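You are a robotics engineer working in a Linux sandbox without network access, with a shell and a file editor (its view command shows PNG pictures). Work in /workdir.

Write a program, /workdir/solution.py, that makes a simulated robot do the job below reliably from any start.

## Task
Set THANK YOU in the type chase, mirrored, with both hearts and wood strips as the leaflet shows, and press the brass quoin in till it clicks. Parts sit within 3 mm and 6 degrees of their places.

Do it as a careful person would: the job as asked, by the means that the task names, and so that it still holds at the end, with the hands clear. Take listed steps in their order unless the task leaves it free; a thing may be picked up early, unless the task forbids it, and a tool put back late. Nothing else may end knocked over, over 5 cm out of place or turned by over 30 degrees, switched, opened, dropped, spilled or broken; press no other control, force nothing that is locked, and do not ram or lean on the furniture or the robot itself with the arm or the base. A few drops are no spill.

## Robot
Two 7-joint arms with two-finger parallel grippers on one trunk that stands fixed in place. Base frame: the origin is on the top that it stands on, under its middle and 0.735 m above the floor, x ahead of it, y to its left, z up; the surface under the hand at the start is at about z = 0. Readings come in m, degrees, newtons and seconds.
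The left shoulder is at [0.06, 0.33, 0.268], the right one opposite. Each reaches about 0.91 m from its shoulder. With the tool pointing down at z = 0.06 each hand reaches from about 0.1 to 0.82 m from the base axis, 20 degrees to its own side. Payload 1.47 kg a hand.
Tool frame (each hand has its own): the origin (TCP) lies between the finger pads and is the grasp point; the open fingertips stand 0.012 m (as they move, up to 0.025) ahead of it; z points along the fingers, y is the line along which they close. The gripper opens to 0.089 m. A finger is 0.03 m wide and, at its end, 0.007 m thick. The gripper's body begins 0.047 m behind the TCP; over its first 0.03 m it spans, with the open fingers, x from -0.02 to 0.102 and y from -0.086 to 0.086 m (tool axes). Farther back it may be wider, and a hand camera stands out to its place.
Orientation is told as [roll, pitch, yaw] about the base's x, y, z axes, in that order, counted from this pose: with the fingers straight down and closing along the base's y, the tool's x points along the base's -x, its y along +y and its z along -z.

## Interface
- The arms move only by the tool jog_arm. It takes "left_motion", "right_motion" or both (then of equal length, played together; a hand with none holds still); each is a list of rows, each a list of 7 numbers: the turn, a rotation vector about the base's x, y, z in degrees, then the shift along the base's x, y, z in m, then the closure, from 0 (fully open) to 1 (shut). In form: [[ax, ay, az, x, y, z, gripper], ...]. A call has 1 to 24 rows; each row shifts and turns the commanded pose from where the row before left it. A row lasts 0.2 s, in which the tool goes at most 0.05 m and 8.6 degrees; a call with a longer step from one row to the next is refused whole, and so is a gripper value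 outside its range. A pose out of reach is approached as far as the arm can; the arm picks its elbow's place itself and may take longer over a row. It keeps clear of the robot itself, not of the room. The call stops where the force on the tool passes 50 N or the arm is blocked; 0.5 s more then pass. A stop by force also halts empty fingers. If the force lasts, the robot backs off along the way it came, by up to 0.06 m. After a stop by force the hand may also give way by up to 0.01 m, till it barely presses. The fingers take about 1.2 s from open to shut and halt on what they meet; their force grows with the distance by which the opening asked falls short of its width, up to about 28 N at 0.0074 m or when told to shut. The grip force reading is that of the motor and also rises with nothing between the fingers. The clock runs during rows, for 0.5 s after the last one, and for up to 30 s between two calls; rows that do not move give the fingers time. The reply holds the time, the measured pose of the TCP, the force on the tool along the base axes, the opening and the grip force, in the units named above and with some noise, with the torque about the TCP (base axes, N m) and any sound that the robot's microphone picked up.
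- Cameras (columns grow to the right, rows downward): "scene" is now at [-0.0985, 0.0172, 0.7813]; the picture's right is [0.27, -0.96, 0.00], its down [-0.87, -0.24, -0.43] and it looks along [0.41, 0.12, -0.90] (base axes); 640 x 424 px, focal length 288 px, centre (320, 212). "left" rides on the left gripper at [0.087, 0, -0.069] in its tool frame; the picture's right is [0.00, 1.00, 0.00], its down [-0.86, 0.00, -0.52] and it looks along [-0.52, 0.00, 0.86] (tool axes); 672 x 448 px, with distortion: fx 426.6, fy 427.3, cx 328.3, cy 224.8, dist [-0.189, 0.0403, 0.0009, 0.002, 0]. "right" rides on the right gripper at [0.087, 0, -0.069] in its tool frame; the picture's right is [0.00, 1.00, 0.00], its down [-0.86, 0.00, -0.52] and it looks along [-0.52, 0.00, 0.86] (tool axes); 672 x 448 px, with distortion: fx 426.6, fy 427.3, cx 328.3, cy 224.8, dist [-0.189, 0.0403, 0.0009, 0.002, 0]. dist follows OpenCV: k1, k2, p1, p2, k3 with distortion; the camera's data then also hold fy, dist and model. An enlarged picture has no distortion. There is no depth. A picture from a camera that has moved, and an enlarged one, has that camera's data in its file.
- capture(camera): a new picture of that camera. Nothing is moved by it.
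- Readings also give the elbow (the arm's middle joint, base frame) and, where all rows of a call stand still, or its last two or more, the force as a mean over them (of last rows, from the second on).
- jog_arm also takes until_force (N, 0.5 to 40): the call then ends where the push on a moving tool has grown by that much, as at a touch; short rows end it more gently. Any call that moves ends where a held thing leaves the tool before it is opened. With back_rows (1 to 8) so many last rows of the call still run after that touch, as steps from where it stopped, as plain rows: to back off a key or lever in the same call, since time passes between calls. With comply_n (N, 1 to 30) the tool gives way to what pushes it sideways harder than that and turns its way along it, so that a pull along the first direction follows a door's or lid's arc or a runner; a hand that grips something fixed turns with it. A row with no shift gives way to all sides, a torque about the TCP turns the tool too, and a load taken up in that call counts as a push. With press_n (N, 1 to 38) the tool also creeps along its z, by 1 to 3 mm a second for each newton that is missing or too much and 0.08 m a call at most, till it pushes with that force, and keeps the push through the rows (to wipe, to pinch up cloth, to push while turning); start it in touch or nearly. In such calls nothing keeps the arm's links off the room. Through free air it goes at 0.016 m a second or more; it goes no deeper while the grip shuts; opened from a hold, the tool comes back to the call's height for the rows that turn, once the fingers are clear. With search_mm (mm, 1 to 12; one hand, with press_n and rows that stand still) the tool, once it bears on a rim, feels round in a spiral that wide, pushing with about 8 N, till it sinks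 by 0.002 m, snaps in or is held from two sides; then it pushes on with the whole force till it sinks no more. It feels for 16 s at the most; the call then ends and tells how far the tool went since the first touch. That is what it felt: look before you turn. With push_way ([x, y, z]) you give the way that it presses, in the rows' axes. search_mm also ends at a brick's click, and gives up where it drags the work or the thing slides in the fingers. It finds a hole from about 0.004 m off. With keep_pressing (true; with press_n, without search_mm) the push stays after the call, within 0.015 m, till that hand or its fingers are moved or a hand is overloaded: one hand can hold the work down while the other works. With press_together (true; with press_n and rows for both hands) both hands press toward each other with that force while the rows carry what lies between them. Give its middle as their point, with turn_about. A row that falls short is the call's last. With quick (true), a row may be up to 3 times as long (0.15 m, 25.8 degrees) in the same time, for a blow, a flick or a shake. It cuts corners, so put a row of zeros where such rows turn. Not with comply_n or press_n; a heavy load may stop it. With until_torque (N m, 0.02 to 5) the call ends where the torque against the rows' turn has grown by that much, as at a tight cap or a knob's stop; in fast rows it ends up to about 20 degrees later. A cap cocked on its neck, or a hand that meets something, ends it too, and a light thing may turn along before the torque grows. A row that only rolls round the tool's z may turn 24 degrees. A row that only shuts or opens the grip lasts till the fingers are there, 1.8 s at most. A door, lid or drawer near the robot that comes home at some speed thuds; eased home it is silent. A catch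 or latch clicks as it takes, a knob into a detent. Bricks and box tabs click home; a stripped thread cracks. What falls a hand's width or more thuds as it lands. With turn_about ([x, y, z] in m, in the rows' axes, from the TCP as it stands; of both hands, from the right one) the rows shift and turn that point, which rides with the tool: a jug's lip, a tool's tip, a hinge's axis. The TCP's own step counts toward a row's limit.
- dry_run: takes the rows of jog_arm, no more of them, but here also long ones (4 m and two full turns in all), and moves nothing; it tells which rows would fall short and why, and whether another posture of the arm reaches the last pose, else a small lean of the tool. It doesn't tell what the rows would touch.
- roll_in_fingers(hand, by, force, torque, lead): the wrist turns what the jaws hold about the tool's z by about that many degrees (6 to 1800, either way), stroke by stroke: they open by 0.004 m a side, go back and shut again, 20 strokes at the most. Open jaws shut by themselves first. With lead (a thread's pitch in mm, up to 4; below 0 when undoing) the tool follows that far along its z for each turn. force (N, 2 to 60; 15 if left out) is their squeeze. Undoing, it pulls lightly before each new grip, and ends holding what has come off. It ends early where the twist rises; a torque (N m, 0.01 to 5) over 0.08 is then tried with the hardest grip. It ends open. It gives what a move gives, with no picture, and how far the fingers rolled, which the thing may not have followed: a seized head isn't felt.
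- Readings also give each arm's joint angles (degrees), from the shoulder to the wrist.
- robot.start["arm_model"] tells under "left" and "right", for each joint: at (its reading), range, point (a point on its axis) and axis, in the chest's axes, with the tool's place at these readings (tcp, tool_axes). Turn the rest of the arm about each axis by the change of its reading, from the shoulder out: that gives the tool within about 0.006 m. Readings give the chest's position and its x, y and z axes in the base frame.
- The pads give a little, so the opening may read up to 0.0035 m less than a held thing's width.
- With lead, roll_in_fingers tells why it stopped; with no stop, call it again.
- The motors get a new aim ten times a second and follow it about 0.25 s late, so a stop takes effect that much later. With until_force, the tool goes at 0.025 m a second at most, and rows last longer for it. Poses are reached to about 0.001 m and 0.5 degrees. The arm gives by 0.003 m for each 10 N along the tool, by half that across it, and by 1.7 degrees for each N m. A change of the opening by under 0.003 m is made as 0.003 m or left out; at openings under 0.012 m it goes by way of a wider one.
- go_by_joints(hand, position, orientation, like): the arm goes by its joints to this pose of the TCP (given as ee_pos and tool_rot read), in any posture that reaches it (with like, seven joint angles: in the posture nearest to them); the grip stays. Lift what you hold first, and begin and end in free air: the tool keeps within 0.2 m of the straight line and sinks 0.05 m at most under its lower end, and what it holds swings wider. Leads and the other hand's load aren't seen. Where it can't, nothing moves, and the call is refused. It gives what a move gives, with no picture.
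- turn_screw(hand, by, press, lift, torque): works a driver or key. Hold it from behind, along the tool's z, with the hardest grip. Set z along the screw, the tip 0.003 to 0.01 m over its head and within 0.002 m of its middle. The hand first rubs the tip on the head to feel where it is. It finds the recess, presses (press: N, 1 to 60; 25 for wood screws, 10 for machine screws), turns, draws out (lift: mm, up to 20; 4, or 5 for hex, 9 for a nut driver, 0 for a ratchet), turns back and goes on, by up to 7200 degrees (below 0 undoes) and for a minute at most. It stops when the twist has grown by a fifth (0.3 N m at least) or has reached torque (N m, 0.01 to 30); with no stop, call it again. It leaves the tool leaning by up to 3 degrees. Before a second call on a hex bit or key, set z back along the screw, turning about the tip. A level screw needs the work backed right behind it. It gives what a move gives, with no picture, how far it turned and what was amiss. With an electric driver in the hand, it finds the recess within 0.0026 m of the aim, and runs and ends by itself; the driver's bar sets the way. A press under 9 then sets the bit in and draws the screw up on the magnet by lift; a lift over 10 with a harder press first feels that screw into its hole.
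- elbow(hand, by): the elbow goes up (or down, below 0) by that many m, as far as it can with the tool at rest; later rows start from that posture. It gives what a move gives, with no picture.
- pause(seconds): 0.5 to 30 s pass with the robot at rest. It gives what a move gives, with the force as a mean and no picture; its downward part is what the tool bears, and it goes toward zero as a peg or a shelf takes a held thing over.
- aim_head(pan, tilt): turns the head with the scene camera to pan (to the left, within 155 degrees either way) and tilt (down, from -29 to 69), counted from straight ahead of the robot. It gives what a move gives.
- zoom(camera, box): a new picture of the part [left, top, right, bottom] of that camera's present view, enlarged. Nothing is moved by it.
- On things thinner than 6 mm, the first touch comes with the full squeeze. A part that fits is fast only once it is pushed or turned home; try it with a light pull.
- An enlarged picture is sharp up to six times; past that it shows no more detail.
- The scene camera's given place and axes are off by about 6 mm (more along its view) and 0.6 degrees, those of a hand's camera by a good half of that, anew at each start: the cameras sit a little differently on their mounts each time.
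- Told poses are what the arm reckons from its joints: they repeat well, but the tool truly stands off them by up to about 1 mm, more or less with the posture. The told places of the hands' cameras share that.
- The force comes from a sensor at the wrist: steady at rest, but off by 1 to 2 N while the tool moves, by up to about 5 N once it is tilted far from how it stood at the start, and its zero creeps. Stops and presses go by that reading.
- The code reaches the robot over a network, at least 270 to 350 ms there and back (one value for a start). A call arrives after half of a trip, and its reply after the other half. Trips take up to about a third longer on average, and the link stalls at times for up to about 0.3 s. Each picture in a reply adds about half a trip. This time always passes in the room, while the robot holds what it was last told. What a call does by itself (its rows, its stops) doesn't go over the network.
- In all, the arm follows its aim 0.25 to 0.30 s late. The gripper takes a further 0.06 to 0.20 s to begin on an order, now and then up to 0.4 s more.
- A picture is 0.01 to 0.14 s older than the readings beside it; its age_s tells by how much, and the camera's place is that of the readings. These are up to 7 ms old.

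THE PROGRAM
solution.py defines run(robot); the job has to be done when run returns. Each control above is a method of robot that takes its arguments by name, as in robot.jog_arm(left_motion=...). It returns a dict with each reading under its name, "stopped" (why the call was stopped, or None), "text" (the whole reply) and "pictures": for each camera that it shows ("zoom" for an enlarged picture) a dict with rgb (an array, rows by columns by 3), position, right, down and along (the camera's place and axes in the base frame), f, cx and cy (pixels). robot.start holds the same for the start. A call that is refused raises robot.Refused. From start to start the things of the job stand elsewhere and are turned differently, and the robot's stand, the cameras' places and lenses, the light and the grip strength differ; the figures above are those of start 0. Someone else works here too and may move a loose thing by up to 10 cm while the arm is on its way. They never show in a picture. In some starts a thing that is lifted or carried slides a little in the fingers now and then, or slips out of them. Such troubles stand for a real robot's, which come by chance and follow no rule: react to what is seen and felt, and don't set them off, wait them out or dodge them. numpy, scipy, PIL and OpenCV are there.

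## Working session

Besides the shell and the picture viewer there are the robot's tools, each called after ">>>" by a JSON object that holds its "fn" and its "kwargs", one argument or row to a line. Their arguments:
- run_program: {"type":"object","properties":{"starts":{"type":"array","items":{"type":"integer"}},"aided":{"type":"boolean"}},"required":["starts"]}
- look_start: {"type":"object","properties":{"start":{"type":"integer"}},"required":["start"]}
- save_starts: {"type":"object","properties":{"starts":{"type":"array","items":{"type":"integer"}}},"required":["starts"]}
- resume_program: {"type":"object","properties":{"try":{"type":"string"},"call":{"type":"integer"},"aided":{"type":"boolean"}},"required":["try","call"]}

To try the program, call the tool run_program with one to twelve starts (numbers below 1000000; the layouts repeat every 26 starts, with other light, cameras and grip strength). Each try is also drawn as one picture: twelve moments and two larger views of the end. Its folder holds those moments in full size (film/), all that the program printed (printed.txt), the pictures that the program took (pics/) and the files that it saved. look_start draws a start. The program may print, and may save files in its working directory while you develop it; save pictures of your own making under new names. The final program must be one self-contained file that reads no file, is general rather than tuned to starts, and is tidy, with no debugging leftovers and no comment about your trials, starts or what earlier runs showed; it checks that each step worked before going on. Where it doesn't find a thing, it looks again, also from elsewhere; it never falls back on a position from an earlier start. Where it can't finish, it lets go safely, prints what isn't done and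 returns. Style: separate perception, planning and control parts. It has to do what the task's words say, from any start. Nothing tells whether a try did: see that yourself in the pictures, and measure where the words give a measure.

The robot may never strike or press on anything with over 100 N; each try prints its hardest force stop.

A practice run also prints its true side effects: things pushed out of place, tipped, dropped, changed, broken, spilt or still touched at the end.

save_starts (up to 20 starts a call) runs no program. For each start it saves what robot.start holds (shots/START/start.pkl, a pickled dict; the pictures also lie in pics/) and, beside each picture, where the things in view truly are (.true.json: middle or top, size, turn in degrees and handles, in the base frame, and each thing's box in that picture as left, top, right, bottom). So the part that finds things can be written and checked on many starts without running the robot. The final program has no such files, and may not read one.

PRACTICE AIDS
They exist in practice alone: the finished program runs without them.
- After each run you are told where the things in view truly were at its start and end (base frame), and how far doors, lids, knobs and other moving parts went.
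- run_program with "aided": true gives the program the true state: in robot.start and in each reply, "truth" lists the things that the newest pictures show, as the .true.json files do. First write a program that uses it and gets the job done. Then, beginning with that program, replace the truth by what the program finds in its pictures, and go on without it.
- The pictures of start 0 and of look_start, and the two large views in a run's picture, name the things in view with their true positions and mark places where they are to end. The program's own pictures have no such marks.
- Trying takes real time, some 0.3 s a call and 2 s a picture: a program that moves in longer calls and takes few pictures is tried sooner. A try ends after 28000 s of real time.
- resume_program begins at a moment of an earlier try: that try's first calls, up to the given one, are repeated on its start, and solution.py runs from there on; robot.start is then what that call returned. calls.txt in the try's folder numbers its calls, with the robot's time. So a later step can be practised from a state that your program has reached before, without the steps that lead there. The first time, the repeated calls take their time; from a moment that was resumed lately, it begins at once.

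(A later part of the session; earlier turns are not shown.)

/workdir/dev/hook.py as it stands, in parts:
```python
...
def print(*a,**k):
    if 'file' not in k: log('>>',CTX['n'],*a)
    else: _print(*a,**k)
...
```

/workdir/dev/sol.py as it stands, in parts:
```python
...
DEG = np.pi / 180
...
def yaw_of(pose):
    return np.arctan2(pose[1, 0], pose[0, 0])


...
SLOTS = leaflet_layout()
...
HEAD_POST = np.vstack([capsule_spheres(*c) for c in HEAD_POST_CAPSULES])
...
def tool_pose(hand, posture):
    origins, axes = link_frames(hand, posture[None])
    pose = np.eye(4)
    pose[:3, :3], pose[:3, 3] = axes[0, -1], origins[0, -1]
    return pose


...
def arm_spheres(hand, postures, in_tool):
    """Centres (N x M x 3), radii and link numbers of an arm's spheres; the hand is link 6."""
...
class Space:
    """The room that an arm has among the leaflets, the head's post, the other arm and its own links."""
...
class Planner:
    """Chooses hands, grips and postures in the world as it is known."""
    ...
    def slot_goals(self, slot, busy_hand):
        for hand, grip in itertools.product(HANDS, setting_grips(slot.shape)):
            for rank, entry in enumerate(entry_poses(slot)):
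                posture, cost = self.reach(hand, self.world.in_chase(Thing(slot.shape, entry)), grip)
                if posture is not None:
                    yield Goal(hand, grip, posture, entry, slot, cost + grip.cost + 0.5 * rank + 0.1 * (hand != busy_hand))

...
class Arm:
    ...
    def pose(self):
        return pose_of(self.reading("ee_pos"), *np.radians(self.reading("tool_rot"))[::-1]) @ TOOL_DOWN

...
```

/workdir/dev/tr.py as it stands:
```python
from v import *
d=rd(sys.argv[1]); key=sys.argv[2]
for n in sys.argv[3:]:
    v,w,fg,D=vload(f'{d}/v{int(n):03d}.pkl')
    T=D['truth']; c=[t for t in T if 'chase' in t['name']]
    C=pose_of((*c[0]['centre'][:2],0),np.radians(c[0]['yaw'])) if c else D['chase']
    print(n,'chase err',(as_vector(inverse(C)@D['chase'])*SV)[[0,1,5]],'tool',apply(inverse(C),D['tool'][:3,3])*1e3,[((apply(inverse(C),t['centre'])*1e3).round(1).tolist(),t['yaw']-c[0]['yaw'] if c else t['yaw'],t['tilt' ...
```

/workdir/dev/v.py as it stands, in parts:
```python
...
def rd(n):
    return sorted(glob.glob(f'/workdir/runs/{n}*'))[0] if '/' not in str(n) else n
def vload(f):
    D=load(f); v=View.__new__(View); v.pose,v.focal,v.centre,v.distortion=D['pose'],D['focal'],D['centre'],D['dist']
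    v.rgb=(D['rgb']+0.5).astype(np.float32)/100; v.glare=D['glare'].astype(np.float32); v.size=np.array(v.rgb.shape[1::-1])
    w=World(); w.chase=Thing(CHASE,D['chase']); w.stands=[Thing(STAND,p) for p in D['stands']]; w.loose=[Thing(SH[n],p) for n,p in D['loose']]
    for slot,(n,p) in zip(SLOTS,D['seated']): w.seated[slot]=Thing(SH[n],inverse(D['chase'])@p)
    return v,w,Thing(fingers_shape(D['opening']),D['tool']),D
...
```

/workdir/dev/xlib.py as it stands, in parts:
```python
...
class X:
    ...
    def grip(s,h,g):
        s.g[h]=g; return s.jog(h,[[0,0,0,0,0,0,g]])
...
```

```bash
cd /workdir && sed -n 4,88p runs/028_start21/log.txt | cut -c1-120; cd dev; python3 tr.py 028_start21 'letter' 168 237 256
```

```text
T 56 l 5.3 from [434, 413, 10] t0 to [269, -30] t0 lean 15
    feel 63 [-0.0 -0.0 -26.0] - [200.4 -132.0 33.0] [0.1, -0.1, 0.1]
  held 69 [-0.2 0.2 0.2 0.1 0.7 -0.0] 0.75
    feel 71 [0.0 0.0 -38.0] T [-243.7 37.1 33.2] [-0.1, -0.1, 0.4]
T 73 r 1.5 from [268, -30, 10] t0
    feel 90 [-0.0 -0.0 -26.0] - [-243.3 36.2 36.5] [0.2, -0.4, 0.4]
  held 95 [-0.4 0.0 -1.9 -0.0 1.1 -0.0] 0.92
    feel 97 [0.0 0.0 -26.5] - [50.1 43.5 48.0] [0.5, -0.7, 0.4]
    feel 98 [0.0 7.5 0.0] T [54.3 43.5 48.2] [0.1, -1.2, 0.1]
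    feel 99 [-7.5 0.0 0.0] T [54.0 48.2 47.5] [0.9, -0.8, 0.0]
    feel 100 [0.0 0.0 -4.5] T [53.9 48.2 46.8] [0.3, -1.1, 0.6]
  seated 103 T [-0.2 -0.0 0.5] 0.6 0.97
H 103 r 2.0 from [101, 80, 10] t0
    feel 109 [-0.0 -0.0 -26.0] - [-124.1 202.8 36.7] [0.3, -1.1, 0.6]
  held 114 [-0.5 -0.0 -0.1 0.0 0.3 0.0] 0.80
    feel 116 [0.0 0.0 -26.5] - [24.8 43.9 46.5] [0.6, -0.8, 0.9]
    feel 117 [0.0 7.5 0.0] T [29.0 43.9 45.8] [0.5, -1.4, 0.5]
    feel 118 [-7.5 0.0 0.0] T [28.8 48.6 46.9] [1.7, -0.8, 0.6]
    feel 119 [0.0 0.0 -4.5] T [28.7 48.7 45.2] [1.0, -0.8, 1.0]
  seated 122 H [-0.1 0.1 0.5] 0.2 0.85
A 122 l 0.6 from [362, 509, 10] t0
    feel 138 [-0.0 -0.0 -26.0] - [300.2 -58.4 37.0] [0.0, -0.5, 0.3]
  held 143 [-0.5 -0.1 -0.5 -0.1 -0.7 -0.2] 0.86
    feel 145 [0.0 0.0 -26.5] - [-3.0 45.0 46.0] [0.1, -0.3, 0.0]
    feel 146 [0.1 7.5 0.0] T [0.2 44.8 46.4] [-0.2, -1.1, 0.3]
    feel 147 [-7.5 0.1 0.0] T [-0.3 48.7 46.5] [0.9, -0.2, 0.2]
    feel 148 [0.0 0.0 -4.5] T [-0.3 48.6 45.4] [-0.1, -0.4, 0.6]
  seated 151 A [-0.6 -0.0 0.1] 0.9 0.96
N 151 l 0.4 from [254, 39, 10] t0
    feel 156 [-0.0 -0.0 -26.0] - [-166.5 49.0 36.4] [-0.1, -0.2, 0.4]
  held 160 [-0.5 0.0 -0.3 -0.0 -0.5 -0.1] 0.79
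    feel 162 [0.0 0.0 -26.5] - [-35.2 44.2 46.5] [0.2, -0.3, 0.3]
    feel 163 [0.1 7.5 0.0] T [-32.1 44.0 46.3] [-0.3, -1.5, 0.3]
    feel 164 [-7.5 0.1 0.0] T [-32.6 48.7 46.1] [0.8, -0.4, 0.1]
    feel 165 [0.0 0.0 -4.5] T [-32.6 48.2 45.0] [0.0, -0.4, 0.1]
  seated 168 N [-0.9 -0.1 0.2] 0.2 0.89
  REVIEW 168 T [-2.1 0.1 1.1] 1.3 0.88
K 168 l 4.9 from [94, 418, 10] t0 to [269, -30] t0 lean 30
    feel 176 [-0.0 -0.0 -26.0] - [227.1 213.7 33.2] [0.1, -0.3, 0.7]
  held 185 [-0.2 0.2 0.4 0.7 0.0 -0.1] 0.48
    feel 187 [0.0 0.0 -38.0] T [-261.1 33.1 34.0] [-0.3, -0.4, 0.8]
K 189 l 0.5 from [269, -30, 10] t0
    feel 194 [-0.0 -0.0 -26.0] - [-239.6 37.6 36.7] [0.1, -0.5, 0.3]
  held 198 [0.0 -0.0 -0.5 -0.0 -0.8 -0.1] 0.89
    feel 200 [0.0 0.0 -15.0] - [-65.8 44.2 57.7] [0.1, -0.4, 0.2]
    feel 201 [0.1 7.5 0.0] T [-62.0 44.6 57.9] [0.3, -2.0, -0.2]
    feel 202 [0.0 0.0 -11.5] T [-62.2 43.9 49.5] [-0.3, -1.3, 0.0]
>> 202 Setback: the K does not fit in at the end of its line.
  held 206 [-0.3 -0.1 -0.2 -0.0 0.4 -0.1] 0.79
    feel 208 [0.0 0.0 -38.0] T [-136.7 57.4 37.1] [-0.1, -0.2, 0.5]
K 213 l 0.2 from [244, 70, 10] t0
    feel 219 [-0.0 -0.0 -26.0] - [-135.3 57.0 37.0] [-0.3, -0.4, 0.0]
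  held 223 [0.5 0.0 -0.6 -0.0 0.6 0.0] 0.68
    feel 225 [0.0 0.0 -15.0] - [-67.1 44.6 58.1] [-0.2, -0.2, 0.1]
    feel 226 [0.1 7.5 0.0] T [-61.0 44.4 57.6] [0.0, -1.2, -0.1]
    feel 227 [0.0 0.0 -11.5] T [-61.3 44.4 49.6] [-0.3, -1.7, -0.6]
>> 227 Setback: the K does not fit in at the end of its line.
  held 230 [0.2 -0.1 -0.1 0.0 -0.1 -0.0] 0.67
    feel 232 [0.0 0.0 -38.0] T [-138.6 54.4 37.1] [-0.4, -0.3, 0.7]
  REVIEW 237 N [-3.8 -1.1 0.1] 0.9 0.93
  FALLEN 239 N ('[257.2 176.4 17.8]', -90, 0, np.float64(0.93)) [([0.257, 0.175, 0.02], 90.0, 0)]
N 239 l 0.2 from [257, 176, 18] t0
    feel 244 [0.1 0.0 -26.0] - [-36.4 48.9 44.9] [0.0, -0.3, 0.2]
  held 248 [-0.9 0.0 -0.7 0.0 -0.1 0.0] 0.74
    feel 250 [0.0 0.0 -26.5] - [-34.9 44.7 47.0] [0.0, -0.2, -0.1]
    feel 251 [0.1 7.5 0.0] T [-31.6 44.5 47.0] [-0.2, -1.3, 0.1]
    feel 252 [-7.5 0.1 0.0] T [-31.9 48.8 46.5] [0.7, -0.4, 0.0]
    feel 253 [0.0 0.0 -4.5] T [-32.0 48.3 45.5] [-0.1, -0.4, 0.5]
  seated 256 N [-0.7 -0.4 0.2] 0.5 0.91
  REVIEW 256 T [-2.2 0.1 1.2] 1.1 0.98
K 256 r 0.5 from [244, 70, 10] t0
    feel 273 [-0.0 -0.0 -26.0] - [-139.4 53.5 36.4] [0.7, -1.0, 0.3]
  held 277 [-0.5 -0.0 0.1 -0.0 -0.0 -0.1] 0.90
    feel 279 [0.0 0.0 -15.0] - [-65.3 44.9 57.6] [0.4, -1.3, 0.7]
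    feel 280 [0.1 7.5 0.0] T [-61.5 44.8 57.1] [0.6, -2.1, 0.3]
    feel 281 [0.0 0.0 -11.5] - [-61.6 44.8 45.9] [0.7, -0.8, 0.2]
    feel 282 [-7.5 0.1 0.0] T [-61.6 48.6 45.6] [1.7, -0.8, 0.5]
    feel 283 [0.0 0.0 -4.5] T [-61.6 48.8 44.5] [0.9, -1.3, 1.1]
  seated 286 K [0.3 0.1 0.6] 0.2 0.93
strip 286 l 0.2 from [253, 493, 6] t0
    feel 302 [-0.0 -0.0 -26.0] - [285.3 53.4 31.9] [0.0, -0.1, 0.4]
  held 307 [-0.8 0.1 -2.8 -0.0 -0.3 -0.1] 0.81
    feel 309 [0.0 0.0 -31.0] T [0.7 1.3 41.8] [0.0, -0.3, 0.3]
  seated 312 strip [0.9 -19.4 -0.4] 0.5 1.00
    feel 317 [0.0 0.0 -22.0] - [0.2 -35.8 39.1] [0.2, -0.3, 0.4]
168 chase err [ 0.81  0.11 -0.56] tool [-30.4  49.   79. ] [([60.0, 48.0, 20.0], 0.0, 0), ([33.0, 48.0, 20.0], -180.0, 0), ([2.0, 48.0, 20.0], 0.0, 0), ([-29.0, 48.0, 20.0], -1.0, 0)]
237 chase err [-0.56 -0.16 -0.4 ] tool [ -0.7  -0.6 120.1] [([60.0, 48.0, 20.0], 0.0, 0), ([33.0, 48.0, 20.0], -180.0, 0), ([2.0, 48.0, 20.0], 0.0, 0), ([-33.0, 47.0, 20.0], 0.0, 0)]
256 chase err [ 0.66 -0.01 -0.44] tool [-30.3  48.9  79. ] [([60.0, 48.0, 20.0], 0.0, 0), ([33.0, 48.0, 20.0], -180.0, 0), ([2.0, 48.0, 20.0], 0.0, 0), ([-29.0, 48.0, 20.0], 0.0, 0)]
```

```bash
cd /workdir && grep -n -A22 '^heart 465' runs/028_start24/log.txt | cut -c1-120 | tail -14;  grep -A12 -B12 'does not fit' runs/028_start24/log.txt | cut -c1-120; grep -B8 -A3 'does not go down' runs/028_start18/log.txt | cut -c1-120; grep -h 'pressing\|   press' runs/02[78]*/log.txt | cut -c1-100
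```

```text
161-    feel 515 [0.0 0.0 -11.5] T [-63.9 -11.5 51.7] [0.1, 0.1, -0.3]
162->> 515 Setback: the heart does not fit in at the end of its line.
163-  held 518 [-0.2 0.0 0.1 0.0 0.5 0.0] 0.72
164-    feel 520 [0.0 0.0 -38.0] T [-45.9 146.6 36.7] [0.4, -0.4, 0.3]
165-heart 525 l 2.5 from [359, -174, 10] t0
166-    feel 531 [-0.0 -0.0 -26.0] - [-46.4 146.3 36.3] [0.4, -0.2, -0.1]
167-  held 536 [0.9 -0.1 -0.4 0.0 0.1 -0.0] 0.78
168-    feel 538 [0.0 0.0 -15.0] - [-68.9 -11.5 58.0] [0.3, -0.2, -0.1]
169-    feel 539 [3.2 -6.8 -0.0] T [-63.0 -12.1 57.1] [0.1, 0.6, -0.3]
170-    feel 540 [0.0 0.0 -11.5] - [-63.1 -12.1 45.9] [0.3, 0.0, -0.1]
171-    feel 541 [6.8 3.2 0.0] T [-63.2 -9.1 46.2] [0.5, 0.3, -0.2]
172-    feel 542 [0.0 0.0 -4.5] T [-63.1 -10.0 44.7] [0.2, 0.2, 0.4]
173-  seated 545 heart [1.0 -2.5 0.2] 0.2 0.79
174-strip 545 r 3.8 from [367, -595, 6] t0 to [258, -48] t0 lean 0
    feel 462 [0.0 0.0 -4.5] T [-34.6 -7.0 44.9] [-0.4, 0.1, 0.5]
  seated 465 U [0.1 -0.2 -0.3] 0.3 0.87
heart 465 r 1.8 from [299, -482, 10] t0 to [383, -73] t0 lean 0
    feel 480 [-0.0 -0.0 -26.0] - [204.0 -45.6 34.0] [-0.2, 0.1, 0.5]
  held 486 [0.7 0.0 -2.8 0.0 0.4 0.0] 0.79
    feel 488 [0.0 0.0 -38.0] T [-128.4 206.9 36.4] [-0.2, 0.0, 0.8]
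heart 490 l 0.5 from [383, -73, 10] t0
    feel 507 [-0.0 -0.0 -26.0] - [-133.7 206.1 36.7] [0.4, -0.3, 0.2]
  held 511 [0.3 0.0 -0.0 0.0 -0.3 0.0] 0.82
    feel 513 [0.0 0.0 -15.0] - [-68.2 -11.0 56.9] [0.3, -0.3, -0.1]
    feel 514 [3.2 -6.8 -0.0] T [-63.6 -11.9 57.1] [-0.1, 1.0, -0.2]
    feel 515 [0.0 0.0 -11.5] T [-63.9 -11.5 51.7] [0.1, 0.1, -0.3]
>> 515 Setback: the heart does not fit in at the end of its line.
  held 518 [-0.2 0.0 0.1 0.0 0.5 0.0] 0.72
    feel 520 [0.0 0.0 -38.0] T [-45.9 146.6 36.7] [0.4, -0.4, 0.3]
heart 525 l 2.5 from [359, -174, 10] t0
    feel 531 [-0.0 -0.0 -26.0] - [-46.4 146.3 36.3] [0.4, -0.2, -0.1]
  held 536 [0.9 -0.1 -0.4 0.0 0.1 -0.0] 0.78
    feel 538 [0.0 0.0 -15.0] - [-68.9 -11.5 58.0] [0.3, -0.2, -0.1]
    feel 539 [3.2 -6.8 -0.0] T [-63.0 -12.1 57.1] [0.1, 0.6, -0.3]
    feel 540 [0.0 0.0 -11.5] - [-63.1 -12.1 45.9] [0.3, 0.0, -0.1]
    feel 541 [6.8 3.2 0.0] T [-63.2 -9.1 46.2] [0.5, 0.3, -0.2]
    feel 542 [0.0 0.0 -4.5] T [-63.1 -10.0 44.7] [0.2, 0.2, 0.4]
  seated 545 heart [1.0 -2.5 0.2] 0.2 0.79
strip 545 r 3.8 from [367, -595, 6] t0 to [258, -48] t0 lean 0
  seated 304 Y [0.5 0.1 -0.3] 0.5 0.85
O 304 l 0.6 from [289, -81, 10] t0
    feel 309 [-0.0 -0.0 -26.0] - [173.6 -20.3 37.0] [-1.0, -0.5, 1.3]
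  held 313 [0.8 -0.0 -0.5 -0.0 -0.1 0.0] 0.76
    feel 315 [0.0 0.0 -26.5] T [-5.4 -11.2 49.0] [-0.6, -0.7, 1.1]
    feel 316 [-0.1 -7.5 -0.0] T [-1.7 -11.2 49.1] [-0.6, 0.3, 0.8]
    feel 317 [7.5 -0.1 0.0] T [-1.7 -7.2 48.8] [-1.4, -0.5, 0.9]
    feel 318 [0.0 0.0 -6.9] T [-1.8 -7.3 48.8] [-1.0, -0.2, 1.1]
>> 318 Setback: the O does not go down.
  held 322 [-0.4 0.0 -3.3 -0.0 1.6 -0.0] 0.86
    feel 324 [0.0 0.0 -38.0] T [-130.3 17.4 40.4] [-0.7, -0.4, 1.2]
O 329 l 0.1 from [333, 226, 10] t0
    pressing 12 [-0.6, 4.0, 12.1] 
    pressing 22 [-1.8, 8.7, 22.0] 
    pressing 30 [-4.6, 15.0, 30.1] ['stopped', 'text', 'clock', 'chest position', 'chest axes', 'hea
   press 569 [-0.1 -56.9 59.8] [-0.3, -0.1, 0.2] True
    pressing 12 [-2.9, 1.9, 11.3] 
    pressing 22 [-7.8, 6.7, 23.6] ['stopped', 'text', 'clock', 'chest position', 'chest axes', 'head
   press 439 [0.5 -54.5 65.8] [0.1, 0.3, -0.4] True
    pressing 12 [-1.8, 5.5, 12.1] 
    pressing 22 [-3.7, 12.3, 21.5] ['stopped', 'text', 'clock', 'chest position', 'chest axes', 'hea
   press 412 [0.3 -55.8 62.6] [0.4, 0.6, 0.5] True
    pressing 12 [-1.3, 4.2, 12.2] 
    pressing 22 [-5.9, 7.0, 24.4] 
    pressing 30 [-9.8, 7.9, 29.4] ['stopped', 'text', 'clock', 'chest position', 'chest axes', 'head
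   press 502 [0.0 -55.9 63.6] [1.2, 0.5, 0.1] True
    pressing 12 [-1.6, -4.0, 12.0] 
    pressing 22 [-3.7, -8.2, 20.9] 
    pressing 30 [-5.5, -13.6, 28.7] ['stopped', 'text', 'clock', 'chest position', 'chest axes', 'he
   press 442 [1.1 -56.7 60.4] [0.8, 0.5, -0.4] True
    pressing 12 [-2.9, 0.4, 11.6] 
    pressing 22 [-7.4, 2.3, 20.8] ['stopped', 'text', 'clock', 'chest position', 'chest axes', 'head
   press 417 [0.0 -56.4 66.1] [0.2, -0.7, -0.2] True
    pressing 12 [0.4, -0.1, 1.5] 
    pressing 22 [-6.4, 3.6, 21.7] 
    pressing 30 [-9.5, 4.8, 29.8] 
    pressing 38 [-12.9, 6.2, 38.2] ['stopped', 'text', 'clock', 'chest position', 'chest axes', 'hea
   press 515 [-0.4 -56.1 59.4] [0.4, -0.3, 0.4] True
    pressing 12 [-2.1, -0.8, 11.1] 
    pressing 22 [-5.0, -1.1, 22.1] ['stopped', 'text', 'clock', 'chest position', 'chest axes', 'hea
   press 729 [-0.1 -56.2 67.5] [-0.1, -0.4, 0.4] True
    pressing 12 [-1.1, 4.8, 11.2] 
    pressing 22 [-2.4, 11.5, 21.7] ['stopped', 'text', 'clock', 'chest position', 'chest axes', 'hea
   press 544 [-0.0 -56.1 60.1] [0.4, 0.3, 0.2] True
```

```bash
cd /workdir && ls runs/028_start24 | grep -v '^v' ; grep -n -i 'refus' runs/02[5-8]*/calls.txt | head; sed -n 622,660p runs/028_start24/calls.txt | cut -c1-260
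```

```text
calls.txt
film
film.png
log.txt
pics
printed.txt
solution.py
622 1321.9 s jog_arm
623 1322.3 s capture
624 1324.1 s jog_arm
625 1327.6 s jog_arm
626 1329.8 s jog_arm
627 1331.5 s jog_arm
628 1334.6 s go_by_joints
629 1337.3 s go_by_joints
630 1337.6 s capture
631 1339.6 s jog_arm
632 1344.7 s jog_arm
633 1346.0 s jog_arm
634 1347.8 s jog_arm
635 1350.0 s jog_arm
636 1350.3 s capture
637 1352.1 s jog_arm
638 1355.6 s jog_arm
639 1357.7 s jog_arm
640 1359.3 s jog_arm
641 1361.4 s go_by_joints
642 1361.7 s capture
643 1363.9 s jog_arm
644 1369.0 s jog_arm
645 1370.3 s jog_arm
646 1371.8 s jog_arm
647 1374.1 s jog_arm
648 1374.5 s capture
649 1376.3 s jog_arm
650 1379.8 s jog_arm
651 1381.5 s jog_arm
652 1383.1 s jog_arm
653 1385.2 s go_by_joints
654 1385.5 s capture
655 1387.5 s jog_arm
656 1392.7 s jog_arm
657 1393.9 s jog_arm
658 1395.4 s jog_arm
659 1398.7 s go_by_joints
660 1400.4 s go_by_joints
```

```bash
cd /workdir/dev && ls ../runs/028_start24/v6*.pkl ../runs/028_start24/v7*.pkl | tr '\n' ' '; sed -n '/^quoin 607/,$p' ../runs/028_start24/log.txt | cut -c1-170; cat > g1.py <<'EOF'
from v import *
def why(hand,q,opening,load=()):
    sp=Space(hand,[],opening,load)
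    c,r,l=arm_spheres(hand,q[None],sp.in_tool); c=c[0]
    F=sp.fixed; g=np.linalg.norm(c[:,None]-F[None,:,:3],axis=-1)-r[:,None]-F[None,:,3]
    g[l<2]=9
    for nm,sl in (('post',slice(0,len(HEAD_POST))),('other',slice(len(HEAD_POST),None))):
        gg=g[:,sl]; i,j=np.unravel_index(gg.argmin(),gg.shape)
        print('   ',nm,f'{gg.min()*1e3:.0f}','link',l[i],c[i]*1e3,r[i],'vs',F[sl][j]*1e3)
if __name__=='__main__':
  v,w,fg,D=vload(rd('028_start24')+'/v637.pkl'); print(w.chase.pose[:2,3],yaw_of(w.chase.pose)/DEG)
  p=Planner(w)
  for g in p.slot_goals(SLOTS[-1],'left'):
    print(g.hand,f'{g.cost:.1f}',np.degrees(g.posture),tool_pose(g.hand,g.posture)[:3,3]); why(g.hand,g.posture,g.grip.opening)
EOF
python3 g1.py
```

```text
../runs/028_start24/v601.pkl ../runs/028_start24/v607.pkl ../runs/028_start24/v610.pkl ../runs/028_start24/v616.pkl ../runs/028_start24/v623.pkl ../runs/028_start24/v630.pkl ../runs/028_start24/v636.pkl ../runs/028_start24/v642.pkl ../runs/028_start24/v648.pkl ../runs/028_start24/v654.pkl ../runs/028_start24/v679.pkl ../runs/028_start24/v686.pkl ../runs/028_start24/v691.pkl ../runs/028_start24/v724.pkl ../runs/028_start24/v731.pkl quoin 607 l 3.5 from [421, -159, 8] t0 to [358, -173] t0 lean 0
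    feel 612 [-0.0 -0.0 -26.0] - [-34.5 204.1 30.2] [0.4, -0.1, 0.1]
  held 616 [0.3 -0.1 -0.1 -0.0 -0.5 0.0] 0.95
    feel 618 [0.0 0.0 -38.0] T [-48.2 141.5 30.7] [0.3, -0.2, 0.5]
quoin 620 l 1.3 from [358, -173, 8] t0
    feel 625 [-0.0 -0.0 -26.0] - [-47.0 142.0 33.1] [0.4, -0.2, 0.0]
>> 628 Setback: go_by_joints was refused: it found no way there; nothing moved.
  held 630 [0.0 -0.6 0.3 -0.3 0.0 0.0] 0.98
    feel 632 [0.0 0.0 -38.0] T [-24.6 131.1 33.0] [0.7, -0.5, 0.3]
quoin 634 l 4.2 from [359, -198, 8] t0
    feel 638 [-0.0 -0.0 -26.0] - [-25.1 130.8 33.5] [0.4, -0.1, 0.0]
>> 640 Setback: go_by_joints was refused: it found no way there; nothing moved.
  held 642 [0.0 -0.1 -0.4 0.3 -0.0 -0.1] 0.98
    feel 644 [0.0 0.0 -38.0] T [-24.5 130.7 34.0] [0.4, -0.2, 0.3]
quoin 646 l 7.2 from [358, -199, 8] t0
    feel 650 [-0.0 -0.0 -26.0] - [-25.1 131.0 33.1] [0.5, -0.3, 0.2]
>> 652 Setback: go_by_joints was refused: it found no way there; nothing moved.
  held 654 [0.0 -0.4 0.1 -0.3 0.0 0.1] 0.98
    feel 656 [0.0 0.0 -38.0] T [-24.9 131.0 33.5] [0.6, -0.4, 0.2]
quoin 658 r 7.6 from [358, -199, 8] t0
   ! posture 673 [42.9 -54.6 -51.0 117.3 69.2 -42.7 37.5] [-19.8 15.4 1.6 5.2 -5.7 17.9 21.3]
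    feel 681 [-0.0 -0.0 -26.0] - [-25.2 130.7 33.3] [0.2, -0.4, 0.6]
  held 686 [-0.1 -0.3 -0.1 -0.8 0.0 0.1] 0.98
    feel 688 [0.0 0.0 -31.0] T [0.3 -56.5 44.1] [-0.1, -0.6, -0.5]
  seated 691 quoin [0.0 -0.0 2.3] 0.5 0.98
>> 706 Setback: go_by_joints was refused: it found no way there; nothing moved.
>> 707 Setback: go_by_joints was refused: it found no way there; nothing moved.
    feel 726 [0.0 0.0 -12.3] T [-0.2 -56.0 50.6] [0.1, -0.2, 0.8]
    pressing 12 [-2.1, -0.8, 11.1] 
   ! 728 jog_arm heard: snap
    pressing 22 [-5.0, -1.1, 22.1] ['stopped', 'text', 'clock', 'chest position', 'chest axes', 'head pan, tilt', 'heard', 'truth', 'pictures']
   press 729 [-0.1 -56.2 67.5] [-0.1, -0.4, 0.4] True
  seated 731 quoin [-0.3 -0.3 0.5] 0.5 0.98
>> 731 The type is set and the quoin has clicked.
cpu 167 calls 739
FINAL . . . . . . . . . . . . .Traceback (most recent call last):
  File "/workdir/dev/g1.py", line 11, in <module>
    v,w,fg,D=vload(rd('028_start24')+'/v637.pkl'); print(w.chase.pose[:2,3],yaw_of(w.chase.pose)/DEG)
             ~~~~~^^^^^^^^^^^^^^^^^^^^^^^^^^^^^^^
  File "/workdir/dev/v.py", line 6, in vload
    D=load(f); v=View.__new__(View); v.pose,v.focal,v.centre,v.distortion=D['pose'],D['focal'],D['centre'],D['dist']
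  File "/workdir/dev/t.py", line 5, in load
    def load(f): return pickle.load(open(f,'rb'))
                                    ~~~~^^^^^^^^
FileNotFoundError: [Errno 2] No such file or directory: '/workdir/runs/028_start24/v637.pkl'
```

```bash
cd /workdir/dev && sed -i 's/v637/v636/' g1.py && python3 g1.py; grep -h -B2 'refused' ../runs/02[5-8]*/log.txt | cut -c1-160; grep -h '! posture' ../runs/02[78]*/log.txt | head -40
```

```text
[ 0.25 -0.28] -64.38957855513037
left 0.8 [ -77.46   43.73    0.     78.51    0.     57.77 -103.07] [ 0.2  -0.3   0.08]
    post 122 link 2 [ 92.7   90.93 443.44] 0.046 vs [-71.   0. 410.  22.]
    other 17 link 6 [ 160.04 -321.51  192.31] 0.022 vs [  70. -330.  198.   52.]
right 3.5 [ 100.32  -57.9   -59.54  171.69  124.49  -62.38 -113.37] [ 0.2  -0.3   0.08]
    post 237 link 6 [ 172.73 -243.88  132.71] 0.012 vs [ 45.   0. 100.  28.]
    other 441 link 4 [ 147.69 -228.07  326.31] 0.035 vs [102.12 235.89 558.47  45.  ]
  seated 575 heart [0.5 -0.3 0.7] 0.6 0.95
strip 575 r 2.8 from [195, 319, 6] t0
>> 589 Setback: go_by_joints was refused: it found no way there; nothing moved.
strip 589 r 2.7 from [195, 319, 6] t0
>> 590 Setback: go_by_joints was refused: it found no way there; nothing moved.
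--
  seated 381 U [-0.4 -0.0 -0.2] 0.2 0.87
heart 381 l 2.1 from [190, -294, 10] t0
>> 394 Setback: go_by_joints was refused: it found no way there; nothing moved.
--
quoin 620 l 1.3 from [358, -173, 8] t0
    feel 625 [-0.0 -0.0 -26.0] - [-47.0 142.0 33.1] [0.4, -0.2, 0.0]
>> 628 Setback: go_by_joints was refused: it found no way there; nothing moved.
--
quoin 634 l 4.2 from [359, -198, 8] t0
    feel 638 [-0.0 -0.0 -26.0] - [-25.1 130.8 33.5] [0.4, -0.1, 0.0]
>> 640 Setback: go_by_joints was refused: it found no way there; nothing moved.
--
quoin 646 l 7.2 from [358, -199, 8] t0
    feel 650 [-0.0 -0.0 -26.0] - [-25.1 131.0 33.1] [0.5, -0.3, 0.2]
>> 652 Setback: go_by_joints was refused: it found no way there; nothing moved.
--
    feel 688 [0.0 0.0 -31.0] T [0.3 -56.5 44.1] [-0.1, -0.6, -0.5]
  seated 691 quoin [0.0 -0.0 2.3] 0.5 0.98
>> 706 Setback: go_by_joints was refused: it found no way there; nothing moved.
>> 707 Setback: go_by_joints was refused: it found no way there; nothing moved.
--
T 52 r 2.2 from [-21, -92, 10] t0 to [279, -122] t0 lean 0
    feel 62 [-0.0 -0.0 -26.0] - [-215.2 -255.7 34.7] [-0.3, -0.1, 0.2]
>> 65 Setback: go_by_joints was refused: it found no way there; nothing moved.
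   ! posture 200 [106.8 23.3 -48.3 119.9 0.9 30.6 -80.1] [2.3 2.2 -2.5 6.7 -3.5 -10.0 -19.5]
   ! posture 516 [35.7 10.2 29.4 131.2 -4.4 55.0 8.4] [16.3 19.0 -2.7 -21.1 6.3 -17.0 101.1]
   ! posture 95 [38.7 -12.3 1.1 157.1 0.3 35.3 26.5] [17.1 4.3 1.2 -4.2 0.5 -0.3 -71.2]
   ! posture 60 [0.2 -18.3 1.5 155.4 -7.5 56.1 -23.0] [-33.4 -17.8 0.3 18.0 3.8 1.1 9.5]
   ! posture 264 [64.4 24.4 0.0 109.9 0.0 45.7 -28.1] [19.0 -10.9 0.2 16.1 -0.5 -5.2 77.3]
   ! posture 673 [42.9 -54.6 -51.0 117.3 69.2 -42.7 37.5] [-19.8 15.4 1.6 5.2 -5.7 17.9 21.3]
   ! posture 240 [64.2 17.9 0.0 120.2 -0.0 41.9 -25.8] [18.8 2.9 0.4 -4.3 -0.2 1.4 145.2]
```

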